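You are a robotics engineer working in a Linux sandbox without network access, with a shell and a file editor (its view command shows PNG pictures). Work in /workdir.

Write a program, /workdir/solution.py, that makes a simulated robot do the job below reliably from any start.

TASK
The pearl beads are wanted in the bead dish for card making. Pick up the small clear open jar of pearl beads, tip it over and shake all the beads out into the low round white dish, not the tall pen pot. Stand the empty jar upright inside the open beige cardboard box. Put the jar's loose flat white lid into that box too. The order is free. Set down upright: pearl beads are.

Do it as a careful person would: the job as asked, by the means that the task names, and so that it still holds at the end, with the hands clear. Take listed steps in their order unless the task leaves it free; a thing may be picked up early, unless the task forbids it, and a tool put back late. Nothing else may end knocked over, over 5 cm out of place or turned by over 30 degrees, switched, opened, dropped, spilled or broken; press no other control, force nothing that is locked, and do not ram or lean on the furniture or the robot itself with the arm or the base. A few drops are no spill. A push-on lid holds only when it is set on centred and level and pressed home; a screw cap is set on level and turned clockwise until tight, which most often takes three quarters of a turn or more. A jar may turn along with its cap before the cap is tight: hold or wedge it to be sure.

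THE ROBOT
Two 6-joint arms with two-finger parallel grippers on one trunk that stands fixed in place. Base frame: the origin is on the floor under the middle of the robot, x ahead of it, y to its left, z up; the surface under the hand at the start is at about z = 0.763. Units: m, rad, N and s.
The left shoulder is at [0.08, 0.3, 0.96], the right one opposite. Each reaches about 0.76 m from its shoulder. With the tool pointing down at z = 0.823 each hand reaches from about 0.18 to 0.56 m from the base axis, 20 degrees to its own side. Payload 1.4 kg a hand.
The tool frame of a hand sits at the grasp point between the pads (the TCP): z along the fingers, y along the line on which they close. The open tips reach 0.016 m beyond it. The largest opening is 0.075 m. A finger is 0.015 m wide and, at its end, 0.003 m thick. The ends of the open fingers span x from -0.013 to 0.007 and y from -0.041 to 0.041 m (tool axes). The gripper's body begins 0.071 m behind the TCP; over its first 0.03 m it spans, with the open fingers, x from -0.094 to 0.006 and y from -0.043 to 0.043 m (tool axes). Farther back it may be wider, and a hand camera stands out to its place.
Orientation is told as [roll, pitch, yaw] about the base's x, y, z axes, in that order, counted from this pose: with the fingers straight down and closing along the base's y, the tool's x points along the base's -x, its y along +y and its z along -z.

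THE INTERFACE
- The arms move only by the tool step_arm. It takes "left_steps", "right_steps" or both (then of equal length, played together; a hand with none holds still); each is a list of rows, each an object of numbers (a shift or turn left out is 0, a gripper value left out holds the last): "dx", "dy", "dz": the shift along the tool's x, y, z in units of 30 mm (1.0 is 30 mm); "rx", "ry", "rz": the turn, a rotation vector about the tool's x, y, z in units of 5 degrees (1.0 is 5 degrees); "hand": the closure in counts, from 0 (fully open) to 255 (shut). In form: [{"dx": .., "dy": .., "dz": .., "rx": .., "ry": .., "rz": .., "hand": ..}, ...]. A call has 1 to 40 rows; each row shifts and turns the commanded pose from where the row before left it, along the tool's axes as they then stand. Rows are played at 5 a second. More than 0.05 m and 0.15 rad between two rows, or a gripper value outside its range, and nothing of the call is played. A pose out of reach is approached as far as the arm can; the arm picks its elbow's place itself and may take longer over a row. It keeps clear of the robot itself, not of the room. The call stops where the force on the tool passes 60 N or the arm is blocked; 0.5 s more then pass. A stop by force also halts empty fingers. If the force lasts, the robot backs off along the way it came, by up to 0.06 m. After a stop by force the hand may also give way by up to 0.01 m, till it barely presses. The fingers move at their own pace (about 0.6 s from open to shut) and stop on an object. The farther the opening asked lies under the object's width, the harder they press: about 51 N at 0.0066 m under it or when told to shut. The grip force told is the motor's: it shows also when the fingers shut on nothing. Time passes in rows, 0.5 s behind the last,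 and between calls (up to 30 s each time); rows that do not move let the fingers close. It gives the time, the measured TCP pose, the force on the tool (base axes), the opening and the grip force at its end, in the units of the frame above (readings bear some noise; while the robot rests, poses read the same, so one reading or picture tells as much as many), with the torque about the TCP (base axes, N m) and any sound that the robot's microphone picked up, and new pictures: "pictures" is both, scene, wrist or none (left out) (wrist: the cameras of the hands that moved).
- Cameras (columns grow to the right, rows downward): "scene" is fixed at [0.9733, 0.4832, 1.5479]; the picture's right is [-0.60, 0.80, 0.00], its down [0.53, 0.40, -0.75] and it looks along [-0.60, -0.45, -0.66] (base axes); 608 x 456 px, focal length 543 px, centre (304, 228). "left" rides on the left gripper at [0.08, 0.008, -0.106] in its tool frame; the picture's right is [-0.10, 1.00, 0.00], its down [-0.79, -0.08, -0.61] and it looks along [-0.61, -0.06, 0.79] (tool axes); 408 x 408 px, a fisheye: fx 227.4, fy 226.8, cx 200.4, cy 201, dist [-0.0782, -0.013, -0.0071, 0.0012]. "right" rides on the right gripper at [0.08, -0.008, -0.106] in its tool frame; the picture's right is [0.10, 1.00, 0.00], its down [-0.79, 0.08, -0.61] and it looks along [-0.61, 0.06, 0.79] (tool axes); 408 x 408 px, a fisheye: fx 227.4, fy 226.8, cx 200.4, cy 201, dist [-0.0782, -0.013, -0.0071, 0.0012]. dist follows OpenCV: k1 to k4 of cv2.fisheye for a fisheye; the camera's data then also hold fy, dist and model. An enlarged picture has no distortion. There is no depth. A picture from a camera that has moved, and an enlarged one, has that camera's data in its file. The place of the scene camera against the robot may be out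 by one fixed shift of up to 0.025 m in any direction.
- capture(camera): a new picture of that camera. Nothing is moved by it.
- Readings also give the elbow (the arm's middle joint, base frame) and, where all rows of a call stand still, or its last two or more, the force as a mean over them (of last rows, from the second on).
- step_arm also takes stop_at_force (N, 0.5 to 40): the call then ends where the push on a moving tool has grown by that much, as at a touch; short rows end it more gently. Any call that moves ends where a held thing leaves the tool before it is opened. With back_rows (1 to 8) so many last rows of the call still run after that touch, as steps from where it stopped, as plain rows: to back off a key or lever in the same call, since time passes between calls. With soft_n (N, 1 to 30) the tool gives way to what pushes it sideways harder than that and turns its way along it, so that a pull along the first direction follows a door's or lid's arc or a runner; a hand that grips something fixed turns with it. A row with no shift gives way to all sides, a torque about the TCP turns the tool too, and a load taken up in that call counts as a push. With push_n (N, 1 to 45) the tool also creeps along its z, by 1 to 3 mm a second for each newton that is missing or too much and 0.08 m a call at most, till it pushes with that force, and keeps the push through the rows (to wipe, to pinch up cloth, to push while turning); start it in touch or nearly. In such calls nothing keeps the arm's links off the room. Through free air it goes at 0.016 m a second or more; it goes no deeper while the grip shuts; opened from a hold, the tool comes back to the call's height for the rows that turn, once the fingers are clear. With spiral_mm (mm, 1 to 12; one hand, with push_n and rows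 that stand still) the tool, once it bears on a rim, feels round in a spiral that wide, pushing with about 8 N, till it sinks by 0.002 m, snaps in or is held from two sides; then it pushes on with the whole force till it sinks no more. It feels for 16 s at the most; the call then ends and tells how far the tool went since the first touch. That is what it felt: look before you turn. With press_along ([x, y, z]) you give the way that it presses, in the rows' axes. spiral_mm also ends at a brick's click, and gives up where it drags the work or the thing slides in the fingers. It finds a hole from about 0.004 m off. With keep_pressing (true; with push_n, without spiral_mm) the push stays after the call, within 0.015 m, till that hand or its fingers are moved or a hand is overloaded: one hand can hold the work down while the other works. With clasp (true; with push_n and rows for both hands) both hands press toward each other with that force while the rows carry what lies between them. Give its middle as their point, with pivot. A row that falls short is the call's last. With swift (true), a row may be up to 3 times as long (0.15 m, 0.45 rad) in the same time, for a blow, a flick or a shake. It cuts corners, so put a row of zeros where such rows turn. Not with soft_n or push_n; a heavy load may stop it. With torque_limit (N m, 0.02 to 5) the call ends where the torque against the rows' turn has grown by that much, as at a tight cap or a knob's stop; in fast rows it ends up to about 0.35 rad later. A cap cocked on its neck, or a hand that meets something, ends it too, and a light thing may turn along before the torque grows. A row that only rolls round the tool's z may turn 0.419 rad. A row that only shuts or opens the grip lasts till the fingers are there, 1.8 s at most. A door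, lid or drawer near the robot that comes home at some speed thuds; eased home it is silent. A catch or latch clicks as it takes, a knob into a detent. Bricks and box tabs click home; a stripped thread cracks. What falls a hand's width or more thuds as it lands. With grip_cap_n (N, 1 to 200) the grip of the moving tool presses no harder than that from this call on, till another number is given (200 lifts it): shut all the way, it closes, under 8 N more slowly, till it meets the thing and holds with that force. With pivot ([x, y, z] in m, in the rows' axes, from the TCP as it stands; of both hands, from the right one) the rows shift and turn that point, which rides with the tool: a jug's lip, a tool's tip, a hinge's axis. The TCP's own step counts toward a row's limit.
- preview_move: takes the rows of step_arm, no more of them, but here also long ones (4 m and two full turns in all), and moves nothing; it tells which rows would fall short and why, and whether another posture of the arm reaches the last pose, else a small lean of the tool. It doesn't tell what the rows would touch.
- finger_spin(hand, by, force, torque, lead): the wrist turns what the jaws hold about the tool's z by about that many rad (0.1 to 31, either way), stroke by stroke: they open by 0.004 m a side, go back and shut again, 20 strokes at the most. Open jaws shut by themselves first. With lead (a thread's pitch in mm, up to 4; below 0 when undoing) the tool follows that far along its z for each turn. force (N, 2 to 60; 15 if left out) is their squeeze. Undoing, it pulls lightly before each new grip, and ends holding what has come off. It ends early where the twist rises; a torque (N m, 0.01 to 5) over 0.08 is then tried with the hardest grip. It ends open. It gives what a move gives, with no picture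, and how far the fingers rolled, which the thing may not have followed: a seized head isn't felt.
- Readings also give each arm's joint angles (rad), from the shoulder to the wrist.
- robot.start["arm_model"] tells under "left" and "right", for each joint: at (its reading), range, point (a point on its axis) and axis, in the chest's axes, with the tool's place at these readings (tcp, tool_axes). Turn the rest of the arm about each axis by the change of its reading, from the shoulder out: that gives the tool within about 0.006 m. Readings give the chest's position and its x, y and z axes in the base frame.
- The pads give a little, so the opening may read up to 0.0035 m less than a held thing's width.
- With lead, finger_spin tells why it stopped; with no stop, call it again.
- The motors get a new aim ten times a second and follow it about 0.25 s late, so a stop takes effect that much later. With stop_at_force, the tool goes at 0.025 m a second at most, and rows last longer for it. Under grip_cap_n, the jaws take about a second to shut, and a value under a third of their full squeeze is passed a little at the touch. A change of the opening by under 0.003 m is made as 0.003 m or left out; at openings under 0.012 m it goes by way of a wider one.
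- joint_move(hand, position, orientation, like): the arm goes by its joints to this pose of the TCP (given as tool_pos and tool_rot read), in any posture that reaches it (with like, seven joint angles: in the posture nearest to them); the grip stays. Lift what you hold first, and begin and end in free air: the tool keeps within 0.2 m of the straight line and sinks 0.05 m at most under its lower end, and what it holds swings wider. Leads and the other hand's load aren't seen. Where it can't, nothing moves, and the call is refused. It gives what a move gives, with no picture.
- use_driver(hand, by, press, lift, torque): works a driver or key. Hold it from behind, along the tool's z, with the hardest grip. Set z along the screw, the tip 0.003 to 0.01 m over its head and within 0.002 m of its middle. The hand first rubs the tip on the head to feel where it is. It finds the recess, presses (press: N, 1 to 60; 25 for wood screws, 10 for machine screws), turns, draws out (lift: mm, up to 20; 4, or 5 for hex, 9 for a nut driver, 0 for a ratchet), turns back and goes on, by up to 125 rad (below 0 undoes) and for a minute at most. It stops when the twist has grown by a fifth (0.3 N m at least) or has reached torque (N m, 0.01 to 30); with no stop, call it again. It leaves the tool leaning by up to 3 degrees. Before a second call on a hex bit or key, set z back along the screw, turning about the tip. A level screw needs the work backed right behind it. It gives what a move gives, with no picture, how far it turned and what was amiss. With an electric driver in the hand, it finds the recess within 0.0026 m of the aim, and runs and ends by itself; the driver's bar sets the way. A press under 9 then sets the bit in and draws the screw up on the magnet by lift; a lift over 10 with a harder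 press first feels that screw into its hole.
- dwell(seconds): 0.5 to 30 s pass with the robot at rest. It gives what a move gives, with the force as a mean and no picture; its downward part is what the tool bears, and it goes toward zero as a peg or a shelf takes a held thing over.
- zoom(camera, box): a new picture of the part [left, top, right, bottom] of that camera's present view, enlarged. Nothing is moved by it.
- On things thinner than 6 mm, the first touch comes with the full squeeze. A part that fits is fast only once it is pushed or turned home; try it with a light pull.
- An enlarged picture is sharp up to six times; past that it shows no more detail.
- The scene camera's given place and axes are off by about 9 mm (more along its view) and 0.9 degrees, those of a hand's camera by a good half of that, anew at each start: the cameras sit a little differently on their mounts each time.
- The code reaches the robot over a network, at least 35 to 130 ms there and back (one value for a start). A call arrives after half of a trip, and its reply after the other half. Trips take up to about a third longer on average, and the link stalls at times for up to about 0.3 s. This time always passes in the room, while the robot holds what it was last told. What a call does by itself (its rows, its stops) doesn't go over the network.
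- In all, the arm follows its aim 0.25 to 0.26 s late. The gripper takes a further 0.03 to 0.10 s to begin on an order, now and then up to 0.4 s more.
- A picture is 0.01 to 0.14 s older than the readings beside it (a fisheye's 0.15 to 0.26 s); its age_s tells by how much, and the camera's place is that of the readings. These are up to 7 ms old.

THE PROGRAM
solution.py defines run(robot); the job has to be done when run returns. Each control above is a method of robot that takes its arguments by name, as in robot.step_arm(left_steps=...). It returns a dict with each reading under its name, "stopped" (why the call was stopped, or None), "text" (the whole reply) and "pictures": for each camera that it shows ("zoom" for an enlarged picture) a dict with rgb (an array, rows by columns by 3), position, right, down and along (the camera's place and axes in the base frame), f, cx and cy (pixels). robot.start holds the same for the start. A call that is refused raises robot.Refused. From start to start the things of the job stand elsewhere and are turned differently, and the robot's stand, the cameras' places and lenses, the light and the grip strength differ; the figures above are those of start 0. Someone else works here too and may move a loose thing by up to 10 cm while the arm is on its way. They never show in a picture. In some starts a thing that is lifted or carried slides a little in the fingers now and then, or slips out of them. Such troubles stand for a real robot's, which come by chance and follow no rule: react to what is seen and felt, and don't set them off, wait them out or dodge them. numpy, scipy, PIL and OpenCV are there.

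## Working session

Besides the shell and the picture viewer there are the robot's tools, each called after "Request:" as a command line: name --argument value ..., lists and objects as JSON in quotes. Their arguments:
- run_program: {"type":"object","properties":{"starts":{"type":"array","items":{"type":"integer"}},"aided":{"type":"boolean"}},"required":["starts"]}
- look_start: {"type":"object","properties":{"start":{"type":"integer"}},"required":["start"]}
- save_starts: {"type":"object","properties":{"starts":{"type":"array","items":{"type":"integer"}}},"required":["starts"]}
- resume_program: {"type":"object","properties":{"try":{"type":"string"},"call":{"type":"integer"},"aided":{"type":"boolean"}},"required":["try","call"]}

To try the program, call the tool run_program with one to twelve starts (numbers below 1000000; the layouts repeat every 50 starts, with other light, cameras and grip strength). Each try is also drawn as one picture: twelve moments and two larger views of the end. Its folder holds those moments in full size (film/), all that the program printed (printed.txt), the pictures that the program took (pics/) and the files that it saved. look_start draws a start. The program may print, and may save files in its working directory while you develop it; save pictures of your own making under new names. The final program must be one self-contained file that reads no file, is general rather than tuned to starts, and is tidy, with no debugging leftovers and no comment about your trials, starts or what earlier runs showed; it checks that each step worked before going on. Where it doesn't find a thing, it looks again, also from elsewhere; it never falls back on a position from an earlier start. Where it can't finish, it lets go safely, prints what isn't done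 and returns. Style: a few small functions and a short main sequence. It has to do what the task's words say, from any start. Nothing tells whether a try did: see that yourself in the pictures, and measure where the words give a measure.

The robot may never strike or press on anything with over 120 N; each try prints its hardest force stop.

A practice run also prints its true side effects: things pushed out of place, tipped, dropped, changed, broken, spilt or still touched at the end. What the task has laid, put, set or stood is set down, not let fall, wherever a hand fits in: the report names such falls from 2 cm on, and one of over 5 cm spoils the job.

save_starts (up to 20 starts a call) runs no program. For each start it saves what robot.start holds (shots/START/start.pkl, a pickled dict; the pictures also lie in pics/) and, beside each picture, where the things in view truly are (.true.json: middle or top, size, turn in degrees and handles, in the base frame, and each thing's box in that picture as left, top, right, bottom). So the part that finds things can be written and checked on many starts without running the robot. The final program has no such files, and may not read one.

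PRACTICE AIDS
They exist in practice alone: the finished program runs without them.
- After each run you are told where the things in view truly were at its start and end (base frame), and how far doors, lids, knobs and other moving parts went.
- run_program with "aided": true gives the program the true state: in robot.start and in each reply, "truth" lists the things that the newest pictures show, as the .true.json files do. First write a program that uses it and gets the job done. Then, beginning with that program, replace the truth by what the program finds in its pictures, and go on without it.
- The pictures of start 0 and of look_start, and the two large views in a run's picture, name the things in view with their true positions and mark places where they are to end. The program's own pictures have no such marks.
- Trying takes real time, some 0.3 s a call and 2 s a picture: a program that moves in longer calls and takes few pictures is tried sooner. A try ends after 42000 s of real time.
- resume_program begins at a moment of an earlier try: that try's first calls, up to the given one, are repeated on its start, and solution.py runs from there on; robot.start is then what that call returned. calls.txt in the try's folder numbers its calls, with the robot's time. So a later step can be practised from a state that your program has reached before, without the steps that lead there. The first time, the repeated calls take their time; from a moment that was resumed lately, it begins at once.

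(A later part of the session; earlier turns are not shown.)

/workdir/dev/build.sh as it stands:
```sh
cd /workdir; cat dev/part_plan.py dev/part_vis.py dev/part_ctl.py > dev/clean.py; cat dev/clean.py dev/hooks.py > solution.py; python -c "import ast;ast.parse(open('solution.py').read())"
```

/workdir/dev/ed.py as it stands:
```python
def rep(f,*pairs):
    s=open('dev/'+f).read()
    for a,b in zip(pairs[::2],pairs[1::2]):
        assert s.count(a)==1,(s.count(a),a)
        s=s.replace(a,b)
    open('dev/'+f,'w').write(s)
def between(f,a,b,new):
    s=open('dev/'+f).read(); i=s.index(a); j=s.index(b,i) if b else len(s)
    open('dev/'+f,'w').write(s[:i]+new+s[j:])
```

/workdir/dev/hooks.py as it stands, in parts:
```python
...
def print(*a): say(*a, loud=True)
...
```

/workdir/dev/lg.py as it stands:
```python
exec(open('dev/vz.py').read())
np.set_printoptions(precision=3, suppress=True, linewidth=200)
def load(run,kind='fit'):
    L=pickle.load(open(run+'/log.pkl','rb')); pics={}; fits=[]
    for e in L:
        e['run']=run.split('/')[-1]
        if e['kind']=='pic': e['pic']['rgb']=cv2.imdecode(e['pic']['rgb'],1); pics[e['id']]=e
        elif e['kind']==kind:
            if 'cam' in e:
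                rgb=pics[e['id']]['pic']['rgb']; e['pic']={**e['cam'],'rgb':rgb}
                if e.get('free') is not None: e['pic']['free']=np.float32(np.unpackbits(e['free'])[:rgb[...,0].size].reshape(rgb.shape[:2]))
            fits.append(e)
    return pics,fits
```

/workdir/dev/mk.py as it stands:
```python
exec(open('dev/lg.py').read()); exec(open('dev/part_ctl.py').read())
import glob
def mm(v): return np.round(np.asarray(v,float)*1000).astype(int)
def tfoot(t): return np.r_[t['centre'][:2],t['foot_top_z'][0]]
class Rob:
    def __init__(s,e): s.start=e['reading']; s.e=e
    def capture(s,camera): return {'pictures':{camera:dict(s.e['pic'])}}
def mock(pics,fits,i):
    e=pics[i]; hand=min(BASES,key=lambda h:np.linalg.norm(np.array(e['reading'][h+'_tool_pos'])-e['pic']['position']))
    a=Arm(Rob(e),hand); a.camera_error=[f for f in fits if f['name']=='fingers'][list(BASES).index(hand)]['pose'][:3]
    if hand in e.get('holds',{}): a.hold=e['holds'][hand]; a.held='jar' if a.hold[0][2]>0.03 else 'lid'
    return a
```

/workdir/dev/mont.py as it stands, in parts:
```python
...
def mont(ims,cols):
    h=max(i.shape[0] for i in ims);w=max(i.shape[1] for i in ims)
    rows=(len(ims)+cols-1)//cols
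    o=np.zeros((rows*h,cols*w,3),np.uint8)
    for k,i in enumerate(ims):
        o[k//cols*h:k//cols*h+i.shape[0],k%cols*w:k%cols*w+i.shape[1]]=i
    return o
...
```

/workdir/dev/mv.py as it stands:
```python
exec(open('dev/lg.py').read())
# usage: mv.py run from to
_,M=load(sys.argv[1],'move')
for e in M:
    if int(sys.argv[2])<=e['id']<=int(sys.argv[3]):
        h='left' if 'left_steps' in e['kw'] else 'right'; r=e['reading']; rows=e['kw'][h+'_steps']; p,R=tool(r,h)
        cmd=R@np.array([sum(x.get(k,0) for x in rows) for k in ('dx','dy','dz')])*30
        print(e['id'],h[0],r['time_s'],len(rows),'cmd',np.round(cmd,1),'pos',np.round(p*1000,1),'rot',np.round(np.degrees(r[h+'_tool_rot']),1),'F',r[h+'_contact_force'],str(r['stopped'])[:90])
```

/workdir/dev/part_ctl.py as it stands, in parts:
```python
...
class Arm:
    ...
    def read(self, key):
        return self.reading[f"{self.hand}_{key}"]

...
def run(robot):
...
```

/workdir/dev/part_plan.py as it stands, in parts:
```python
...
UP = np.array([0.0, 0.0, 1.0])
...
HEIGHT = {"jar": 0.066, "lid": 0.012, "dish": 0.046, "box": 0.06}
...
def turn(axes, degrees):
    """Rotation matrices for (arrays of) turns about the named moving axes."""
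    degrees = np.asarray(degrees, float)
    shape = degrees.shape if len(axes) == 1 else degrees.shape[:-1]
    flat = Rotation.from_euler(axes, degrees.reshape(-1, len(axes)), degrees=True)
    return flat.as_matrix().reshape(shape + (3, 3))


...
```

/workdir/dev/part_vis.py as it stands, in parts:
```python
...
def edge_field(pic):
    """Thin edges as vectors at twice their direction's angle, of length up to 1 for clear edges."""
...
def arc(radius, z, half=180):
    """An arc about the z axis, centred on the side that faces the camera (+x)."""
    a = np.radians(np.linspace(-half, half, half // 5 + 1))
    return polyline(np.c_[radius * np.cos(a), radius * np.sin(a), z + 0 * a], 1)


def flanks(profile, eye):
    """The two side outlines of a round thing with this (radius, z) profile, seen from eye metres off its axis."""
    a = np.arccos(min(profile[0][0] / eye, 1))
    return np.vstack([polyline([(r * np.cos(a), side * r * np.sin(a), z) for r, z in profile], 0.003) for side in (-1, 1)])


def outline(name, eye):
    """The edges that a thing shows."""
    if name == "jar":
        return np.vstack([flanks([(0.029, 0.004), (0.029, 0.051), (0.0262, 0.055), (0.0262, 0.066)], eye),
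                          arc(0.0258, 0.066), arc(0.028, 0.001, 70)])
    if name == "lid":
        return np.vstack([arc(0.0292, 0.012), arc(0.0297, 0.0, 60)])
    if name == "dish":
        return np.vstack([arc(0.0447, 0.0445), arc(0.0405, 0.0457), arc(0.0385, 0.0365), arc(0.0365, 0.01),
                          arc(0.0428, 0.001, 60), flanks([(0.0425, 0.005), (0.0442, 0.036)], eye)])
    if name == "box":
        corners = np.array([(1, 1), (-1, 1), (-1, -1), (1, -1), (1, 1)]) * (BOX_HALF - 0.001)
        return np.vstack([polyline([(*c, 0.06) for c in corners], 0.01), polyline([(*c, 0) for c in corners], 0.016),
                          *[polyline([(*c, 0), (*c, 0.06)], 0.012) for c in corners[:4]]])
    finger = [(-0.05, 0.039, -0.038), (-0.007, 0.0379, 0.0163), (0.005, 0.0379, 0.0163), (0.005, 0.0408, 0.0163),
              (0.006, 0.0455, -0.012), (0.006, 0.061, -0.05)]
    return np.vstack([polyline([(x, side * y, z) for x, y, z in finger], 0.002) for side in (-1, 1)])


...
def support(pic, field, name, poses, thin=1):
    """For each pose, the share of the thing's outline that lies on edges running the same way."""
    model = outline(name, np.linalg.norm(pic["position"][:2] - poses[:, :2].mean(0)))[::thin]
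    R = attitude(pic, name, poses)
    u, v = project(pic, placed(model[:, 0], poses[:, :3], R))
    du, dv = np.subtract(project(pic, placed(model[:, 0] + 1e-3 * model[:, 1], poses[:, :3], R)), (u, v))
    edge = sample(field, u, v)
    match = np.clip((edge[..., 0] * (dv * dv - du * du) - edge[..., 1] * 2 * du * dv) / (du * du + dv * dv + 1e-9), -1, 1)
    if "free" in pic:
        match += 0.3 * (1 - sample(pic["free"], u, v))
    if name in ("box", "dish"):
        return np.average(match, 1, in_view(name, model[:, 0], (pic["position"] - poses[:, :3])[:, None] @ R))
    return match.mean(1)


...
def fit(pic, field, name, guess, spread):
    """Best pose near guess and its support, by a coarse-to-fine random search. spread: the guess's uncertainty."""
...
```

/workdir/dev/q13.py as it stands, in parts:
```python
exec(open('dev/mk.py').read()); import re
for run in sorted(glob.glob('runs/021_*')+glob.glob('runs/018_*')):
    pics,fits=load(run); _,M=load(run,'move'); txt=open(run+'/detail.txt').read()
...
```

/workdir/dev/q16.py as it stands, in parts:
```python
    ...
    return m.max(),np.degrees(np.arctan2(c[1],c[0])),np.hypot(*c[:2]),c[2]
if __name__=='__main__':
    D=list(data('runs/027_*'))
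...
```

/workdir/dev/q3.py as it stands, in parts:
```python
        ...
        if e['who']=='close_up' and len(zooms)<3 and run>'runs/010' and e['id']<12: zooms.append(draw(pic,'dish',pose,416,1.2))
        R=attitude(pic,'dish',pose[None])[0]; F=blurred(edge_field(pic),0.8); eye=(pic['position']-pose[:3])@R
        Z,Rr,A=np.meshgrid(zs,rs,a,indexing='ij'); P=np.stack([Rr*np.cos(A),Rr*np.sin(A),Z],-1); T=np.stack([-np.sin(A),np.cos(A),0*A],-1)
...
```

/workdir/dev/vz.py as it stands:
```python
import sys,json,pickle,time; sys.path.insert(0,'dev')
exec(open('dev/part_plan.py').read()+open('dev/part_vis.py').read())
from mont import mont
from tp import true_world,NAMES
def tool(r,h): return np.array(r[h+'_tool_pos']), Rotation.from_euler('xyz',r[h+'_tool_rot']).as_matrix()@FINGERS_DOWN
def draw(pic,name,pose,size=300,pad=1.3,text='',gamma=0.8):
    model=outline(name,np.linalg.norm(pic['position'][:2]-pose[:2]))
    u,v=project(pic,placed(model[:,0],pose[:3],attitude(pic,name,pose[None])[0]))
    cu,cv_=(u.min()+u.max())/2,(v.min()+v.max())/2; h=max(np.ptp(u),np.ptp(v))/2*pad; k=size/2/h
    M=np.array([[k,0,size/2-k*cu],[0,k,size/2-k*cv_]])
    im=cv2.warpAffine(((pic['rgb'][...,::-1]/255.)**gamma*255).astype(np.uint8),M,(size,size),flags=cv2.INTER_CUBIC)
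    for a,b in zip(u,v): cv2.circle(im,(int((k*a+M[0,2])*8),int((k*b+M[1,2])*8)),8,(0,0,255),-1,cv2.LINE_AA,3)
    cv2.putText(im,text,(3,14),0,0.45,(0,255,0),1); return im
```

View /workdir/dev/out/s.png

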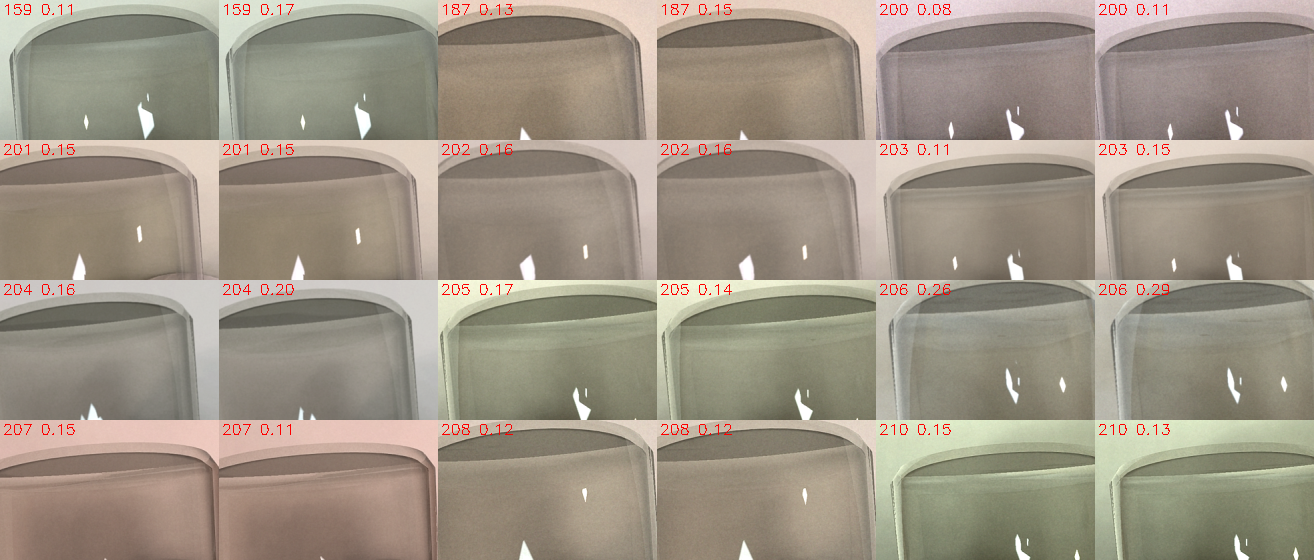

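```bash
cd /workdir && s(){ awk -v a=$2 -v b=$3 '{n=$0; sub(/^[! ] #/,"",n); n=n+0; if(n>=a&&n<=b) print}' runs/$1/detail.txt | sed 's/ 0\. \+/ /; s/, /,/g' | cut -c1-125; echo; }; s 028_start202 13 30; s 028_start203 55 70; s 028_start210 22 58; declare -f s > dev/s.sh
```

```text
  #14 sight<home_in<pick lid 0.90 d=[18,11,5] [ -0.4 -2.7] off [7,-4,2]
  #18 sight<home_in<pick lid 0.70 d=[3,-1,1] [ -0.6 -2.8] off [3,-4,1]
  #20 sight<home_in<pick lid 0.50 d=[2,-3,0] [ -0.8 -2.9] off [3,-6,0]
  #25 [truth] lid moved by [13,-9,4] tilt 3
  #25 t=32.5 fingers left 0 w=0.058 F=[-2.8,0.1,2.9]
  #28 check_hold<pick<next_step lid 0.63 d=[0,0,0] [ -0.2 -2. ] 
  #28 check_hold<pick<next_step lid 0.62 d=[0,0,-1] [ -0.2 -2.2] 
  #28   hold lid bel-true [7,-5,0] tilt bel 1 true 1
  #28 plan_put ['left','lid'] 22 [ 0.447 -0.006  0.764] -62.338542792576206
  #30 check_hold<put<next_step lid 0.69 d=[0,-1,0] [ -0.  -1.8] 
  #30 check_hold<put<next_step lid 0.69 d=[0,-1,-1] [ -0.1 -2. ] 
  #30   hold lid bel-true [4,-9,0] tilt bel 1 true 1

  #55 sight<home_in<pick jar 0.54 d=[6,4,-14] [0.  0.6 2.3] off [5,1,-14]
  #55   => home_in jar 0.35 d [-10,-4,-28] off [-41,18,-28]
  #55   => home_in jar 0.33 d [4,-3,-4] off [84,90,-4]
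  #55   => home_in jar 0.32 d [8,22,10] off [67,54,9]
  #55   => home_in jar 0.54 d [27,-3,-12] off [11,0,-12]
  #58 sight<home_in<pick jar 0.61 d=[-3,5,-5] [0.  5.6 7.1] off [9,4,-18]
  #60 sight<home_in<pick jar 0.38 d=[-6,6,4] [ -2.1 -1.5] off [15,0,-12]
! #60 Trouble: the jar is not where it was
  #62 t=93.5 fingers left 0.075 w=0.075 F=[-4.0,1.2,1.7]
  #64 t=95.5 fingers right 0.075 w=0.075 F=[2.7,-1.8,1.6]
  #69 close_up<survey<look_around dish 0.69 d=[3,1,3] [0. 0.] off [4,6,10]
  #70 close_up<survey<look_around jar 0.71 d=[-2,-2,4] [0. 0.] off [1,4,1]
  #70 plan_grip ['jar'] 16 left 8

  #22 close_up<survey<look_around dish 0.74 d=[6,-2,8] [0. 0.] off [-15,-29,6]
  #23 close_up<survey<look_around jar 0.68 d=[-8,1,-2] [0. 0.] off [-16,-27,5]
  #24 close_up<survey<look_around lid 0.91 d=[-2,1,-3] [0. 0.] off [-15,-28,4]
  #24 plan_grip ['lid'] 21 right 4
  #27 sight<home_in<pick lid 0.90 d=[-2,6,0] [ 1.9 -0.1] off [-4,12,2]
  #32 [unmet] pick [-2,-3,-7] F [8.1,9.9,-1.3]
  #33 sight<home_in<pick lid 0.71 d=[5,0,2] [ 2.5 -0.6] off [0,7,3]
  #36 sight<home_in<pick lid 0.59 d=[1,3,0] [ 3.4 -0.3] off [0,8,3]
  #41 t=57.5 fingers right 0 w=0.058 F=[1.4,1.9,0.5]
  #44 check_hold<pick<next_step lid 0.45 d=[2,1,2] [ 0.9 -2.6] 
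  #44 check_hold<pick<next_step lid 0.45 d=[3,1,2] [ 0.8 -2.9] 
  #44   hold lid bel-true [-3,6,0] tilt bel 2 true 0
  #44 plan_put ['right','lid'] 22 [ 0.536 -0.229  0.753] 32.53428941091636
  #46 check_hold<put<next_step lid 0.47 d=[1,0,1] [ 1.5 -2. ] 
  #46 check_hold<put<next_step lid 0.47 d=[3,0,1] [ 1.4 -2.6] 
  #46   hold lid bel-true [2,1,-2] tilt bel 1 true 2
  #47 sight<home_in<put box 0.71 d=[1,-5,0] [46.5  1.2 -0.3] off [0,1,2]
  #47 plan_put ['right','lid'] 22 [ 0.536 -0.238  0.752] 31.466769179825597
  #53 [truth] box moved by [4,1,0] tilt 0
  #54 [truth] box moved by [4,1,0] tilt 0
  #54 lower lid dz -17 vs expected 0 True F [-1.1,-0.3,5.7] true over table 4 tilt 2
  #55 [truth] box moved by [-3,4,0] tilt 0
  #55 t=82.6 fingers right 0.069 w=0.0689 F=[-2.5,-1.0,3.8]
  #56 [truth] lid moved by [-7,0,0] tilt 0
  #56 [truth] box moved by [-7,0,0] tilt 0
  #58 t=88.4 fingers right 0.075 w=0.075 F=[2.4,0.4,-1.4]
```

```bash
cd /workdir && python dev/mv.py runs/028_start202 15 27 | cut -c1-170; cat > dev/q18.py <<'E'
exec(open('dev/mk.py').read())
pics,fits=load(sys.argv[1]); ims=[]; ids=[int(a) for a in sys.argv[2:]]
for i in ids:
    f=[f for f in fits if f['id']==i][0]
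    ims.append(draw(f['pic'],f['name'],f['pose'],280,1.5,f"{f['id']} {f['share']:.2f}"))
cv2.imwrite('dev/out/s.png',mont(ims,6))
E
grep "sight<home_in<pick jar" runs/028_start203/detail.txt | cut -c1-110; python dev/q18.py runs/028_start203 $(grep "sight<home_in<pick jar" runs/028_start203/detail.txt | head -6| sed 's/ *#\([0-9]*\).*/\1/')
```

```text
15 l 21.7 2 cmd [ 13.6   6.1 -11.3] pos [398.2 156.4 886.2] rot [  2.1 -33.5 -49.8] F [-3.7, -0.3, -0.4] None
16 l 24.5 11 cmd [  8.9  -3.6 -79. ] pos [412.5 152.4 809.5] rot [  2.7 -33.3 -49.3] F [0.3, -0.9, 2.2] None
17 l 25.3 1 cmd [-6.  -0.2 -2.2] pos [407.4 153.4 806.1] rot [  2.  -32.8 -48.4] F [1.1, -0.7, 1.7] None
19 l 26.8 3 cmd [  1.5  -3.7 -15.8] pos [408.  149.8 792.3] rot [  2.1 -33.2 -48.6] F [0.1, 1.5, 1.7] None
21 l 28.0 2 cmd [ 2.  -3.  -8.8] pos [405.6 150.2 782.5] rot [  1.7 -32.2 -48.6] F [-4.2, 1.7, 3.9] None
22 l 29.0 2 cmd [ 4.6 -3.4  1. ] pos [406.  149.8 782.5] rot [  1.5 -31.9 -48.2] F [-6.6, 3.7, 6.0] None
23 l 30.0 2 cmd [ 4.2 -3.   1. ] pos [406.1 149.5 782.4] rot [  1.7 -31.9 -47.9] F [-5.2, 3.2, 7.4] None
24 l 30.8 1 cmd [ 4.  -2.8  1.1] pos [406.4 149.5 782.4] rot [  1.8 -31.8 -48.1] F [-5.0, 2.7, 8.6] None
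25 l 32.5 2 cmd [0. 0. 0.] pos [422.2 139.9 785.8] rot [  3.6 -35.7 -50.5] F [-2.8, 0.1, 2.9] None
26 l 35.9 14 cmd [-22.3  19.2  98.1] pos [391.  158.5 872.5] rot [  1.  -31.4 -48.6] F [-0.2, 0.2, -2.4] None
27 l 36.9 2 cmd [4.1 2.2 9.9] pos [395.  160.  883.2] rot [  1.3 -31.6 -48. ] F [-0.1, -0.1, -2.9] None
  #55 sight<home_in<pick jar 0.54 d=[6, 4, -14] [0.  0.6 2.3] off [5, 1, -14]
  #58 sight<home_in<pick jar 0.61 d=[-3, 5, -5] [0.  5.6 7.1] off [9, 4, -18]
  #60 sight<home_in<pick jar 0.38 d=[-6, 6, 4] [ 0.  -2.1 -1.5] off [15, 0, -12]
  #73 sight<home_in<pick jar 0.58 d=[-18, 7, 3] [0.  0.3 2.3] off [3, 1, -13]
  #76 sight<home_in<pick jar 0.55 d=[-2, 3, -1] [0. 2. 1.] off [7, 4, -14]
  #79 sight<home_in<pick jar 0.69 d=[-3, 1, 2] [0.  0.9 2.3] off [5, 2, -11]
  #144 sight<home_in<pick jar 0.76 d=[-4, 19, 16] [ 0.   0.9 -1.5] off [2, 16, 9]
  #148 sight<home_in<pick jar 0.73 d=[0, 1, 1] [ 0.   1.  -1.7] off [-1, 15, 10]
  #150 sight<home_in<pick jar 0.72 d=[2, 1, 0] [ 0.   1.4 -1.6] off [-2, 14, 10]
```

View /workdir/dev/out/s.png

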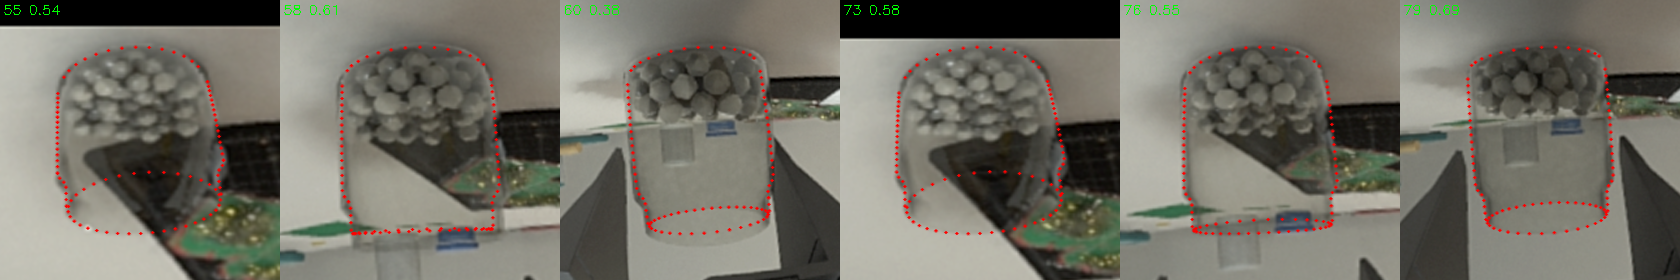

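```bash
cd /workdir && cat > dev/q19.py <<'E'
exec(open('dev/mk.py').read())
from multiprocessing import Pool
old_outline=outline; MODE={'thin':1}
def outline(name,eye):
    if name=='jar':
        return np.vstack([flanks([(0.029, 0.004), (0.029, 0.051), (0.0262, 0.055), (0.0262, 0.066)], eye), arc(0.0258, 0.066)[::MODE['thin']], arc(0.028, 0.001, 70)])
    return old_outline(name,eye)
def job(run):
    pics,fits=load(run); F=[f for f in fits if f['name']=='jar' and f['by'][:3]==['sight','home_in','pick']]; out=[]
    for a,b,c in zip(F,F[1:],F[2:]):
        if [f['spread'][0] for f in (a,b,c)]==[0.02,0.008,0.004]:
            rows=[]
            for thin in (1,2,4):
                row=[]
                for f in (a,b,c):
                    d=f['pic']['position']-f['guess'][:3]; el=(d[2]-0.066)/np.hypot(*d[:2])
                    MODE['thin']=thin if abs(el)<0.17 else 1
                    pose,sh=(f['pose'],f['share']) if MODE['thin']==1 else fit(f['pic'],edge_field(f['pic']),'jar',f['guess'],f['spread'])
                    row.append([*(pose[:3]+0.044*(turn('XY',pose[4:])[:,2]-UP)-tfoot(f['truth']['jar']))*1000,*pose[4:],sh,el])
                rows.append(row)
            out.append((run[5:]+f"#{a['id']}",rows))
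    return out
if __name__=='__main__':
    O=sum(Pool(2).map(job,sorted(glob.glob('runs/02[1478]_*')+glob.glob('runs/018_*'))),[]); A=np.array([o[1] for o in O]); print(A.shape)
    for m in range(3):
        X=A[:,m]; med=np.median(A.reshape(len(A),9,7),1)[:,None]; dev=X-med
        print('thin',(1,2,4)[m],'rms',np.round(np.sqrt((dev[...,:5]**2).mean(0)),1).tolist(),'min share',X[...,5].min(0))
        print([(O[i][0],int(k),np.round(dev[i,k,:5]).astype(int).tolist(),round(float(X[i,k,6]),2)) for i,k in zip(*np.nonzero((np.linalg.norm(dev[...,:3],axis=-1)>8)|(np.linalg.norm(dev[...,3:5],axis=-1)>4)))])
E
time python dev/q19.py
```

```text
(107, 3, 3, 7)
thin 1 rms [[2.5, 3.0, 2.2, 0.7, 0.5], [1.1, 0.5, 1.2, 1.6, 2.0], [2.1, 2.2, 1.2, 1.0, 1.0]] min share [0.526 0.553 0.377]
[('018_start33#66', 1, [0, 0, 0, 4, -4], 0.11), ('018_start80#51', 1, [2, -1, 0, 4, 6], 0.1), ('018_start89#53', 1, [4, 1, 6, -1, 5], 0.14), ('021_start102#56', 1, [0, 0, 0, 1, 5], 0.14), ('021_start112#136', 0, [4, 5, -11, -2, 2], 1.81), ('021_start116#117', 1, [0, 0, 0, -6, 5], 0.11), ('024_start116#124', 1, [0, 0, 0, -6, 5], 0.11), ('024_start123#58', 1, [2, -1, -4, 4, 3], 0.07), ('024_start125#140', 0, [1, 9, 2, 0, 0], 1.11), ('024_start125#140', 2, [-1, -8, 0, 0, 0], 0.32), ('024_start128#59', 1, [1, -1, 0, 4, 6], 0.11), ('024_start132#127', 2, [1, -3, -1, 4, -3], -0.2), ('024_start134#70', 1, [1, 0, 0, 0, 7], 0.17), ('027_start123#120', 2, [1, 0, 1, -4, 4], 0.21), ('027_start182#122', 1, [0, 0, 1, -6, 5], 0.15), ('027_start186#66', 1, [2, 0, -2, 0, 6], 0.1), ('027_start187#169', 2, [0, -1, 0, -6, 2], 0.11), ('028_start159#148', 1, [2, 1, 1, -3, 3], 0.14), ('028_start201#57', 1, [6, -2, -6, 6, 0], 0.07), ('028_start201#57', 2, [6, -4, 5, 0, 1], -0.24), ('028_start203#55', 1, [1, -1, -4, 5, 5],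 0.13), ('028_start203#55', 2, [0, 1, 2, -3, -4], -0.19), ('028_start204#129', 0, [-3, 5, -14, -4, -3], 2.6), ('028_start207#145', 2, [-8, -2, 0, 0, 0], 0.65)]
thin 2 rms [[2.5, 3.0, 2.2, 0.7, 0.5], [0.9, 0.8, 1.0, 1.2, 1.6], [2.2, 2.2, 1.2, 1.0, 1.0]] min share [0.526 0.548 0.377]
[('018_start33#66', 1, [0, 0, 0, 4, -4], 0.11), ('021_start102#56', 1, [0, 0, 0, 1, 4], 0.14), ('021_start112#136', 0, [4, 5, -11, -2, 2], 1.81), ('021_start116#117', 1, [0, 0, 0, -5, 4], 0.11), ('024_start116#124', 1, [0, 0, 0, -5, 4], 0.11), ('024_start123#58', 1, [2, 0, -4, 4, 3], 0.07), ('024_start125#140', 0, [1, 9, 2, 0, 0], 1.11), ('024_start125#140', 2, [-1, -8, 0, 0, 0], 0.32), ('024_start132#127', 2, [1, -3, -1, 4, -3], -0.2), ('024_start134#70', 1, [0, 0, 0, 0, 5], 0.17), ('027_start123#120', 2, [1, 0, 1, -4, 4], 0.21), ('027_start182#122', 1, [0, 0, 1, -3, 3], 0.15), ('027_start186#66', 1, [2, 0, -2, 0, 5], 0.1), ('027_start187#169', 2, [0, -1, 0, -6, 2], 0.11), ('028_start201#57', 2, [6, -4, 5, 0, 1], -0.24), ('028_start203#55', 1, [1, -1, -5, 4, 2], 0.13), ('028_start203#55', 2, [0, 1, 2, -3, -4], -0.19), ('028_start204#56', 1, [4, -2, -3, -2, 4], 0.11), ('028_start204#129', 0, [-3, 5, -14, -4, -3], 2.6), ('028_start207#145', 2, [-8, -2, 0, 0, 0], 0.65)]
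thin 4 rms [[2.5, 3.0, 2.2, 0.7, 0.5], [0.9, 0.8, 0.9, 1.1, 1.3], [2.1, 2.3, 1.2, 1.0, 1.1]] min share [0.526 0.546 0.377]
[('018_start3#88', 1, [0, 0, 0, 0, -4], 0.12), ('018_start33#66', 1, [3, 0, -2, 5, 0], 0.11), ('018_start89#53', 2, [-2, 1, 0, 4, -5], -0.16), ('021_start112#136', 0, [4, 5, -11, -2, 2], 1.81), ('024_start116#124', 1, [0, -1, 0, -3, 3], 0.11), ('024_start125#140', 0, [1, 9, 2, 0, 0], 1.11), ('024_start125#140', 2, [-1, -8, 0, 0, 0], 0.32), ('024_start127#183', 2, [3, 2, -1, 4, 2], 0.08), ('024_start132#127', 2, [1, -3, -1, 4, -3], -0.2), ('024_start134#70', 1, [2, 0, -3, 3, -3], 0.17), ('027_start123#120', 2, [1, 0, 1, -4, 4], 0.21), ('027_start186#66', 1, [2, 0, -2, 0, 5], 0.1), ('028_start201#57', 2, [6, -4, 5, 0, 1], -0.24), ('028_start203#55', 2, [0, 1, 2, -3, -4], -0.19), ('028_start204#129', 0, [-3, 5, -14, -4, -3], 2.6), ('028_start207#145', 2, [-8, -2, 0, 0, 0], 0.65)]
real	0m19.738s
user	0m34.684s
sys	0m2.232s
```

```bash
cd /workdir && cat > dev/tmp.py <<'E'
exec(open('dev/ed.py').read())
rep('part_vis.py',
'''    """The two side outlines of a round thing with this (radius, z) profile, seen from eye metres off its axis."""
    a = np.arccos(min(profile[0][0] / eye, 1))
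''','''    """The two side outlines of a round thing with this (radius, z) profile."""
    a = np.arccos(min(profile[0][0] / np.hypot(*eye[:2]), 1))
''',
'''    """The edges that a thing shows."""
    if name == "jar":
''','''    """The edges that a thing shows to an eye, whose place is told from the thing's foot."""
    if name == "jar":
        edge_on = abs(eye[2] - HEIGHT[name]) < 0.17 * np.hypot(*eye[:2])  # any straight edge would pass for the rim
''',
'''arc(0.0258, 0.066), arc(0.028''','''arc(0.0258, 0.066)[::4 if edge_on else 1], arc(0.028''',
'''outline(name, np.linalg.norm(pic["position"][:2] - poses[:, :2].mean(0)))''','''outline(name, pic["position"] - poses[:, :3].mean(0))''')
rep('vz.py',"np.linalg.norm(pic['position'][:2]-pose[:2])","pic['position']-pose[:3]")
E
python dev/tmp.py && bash dev/build.sh
```

```text
(no output)
```

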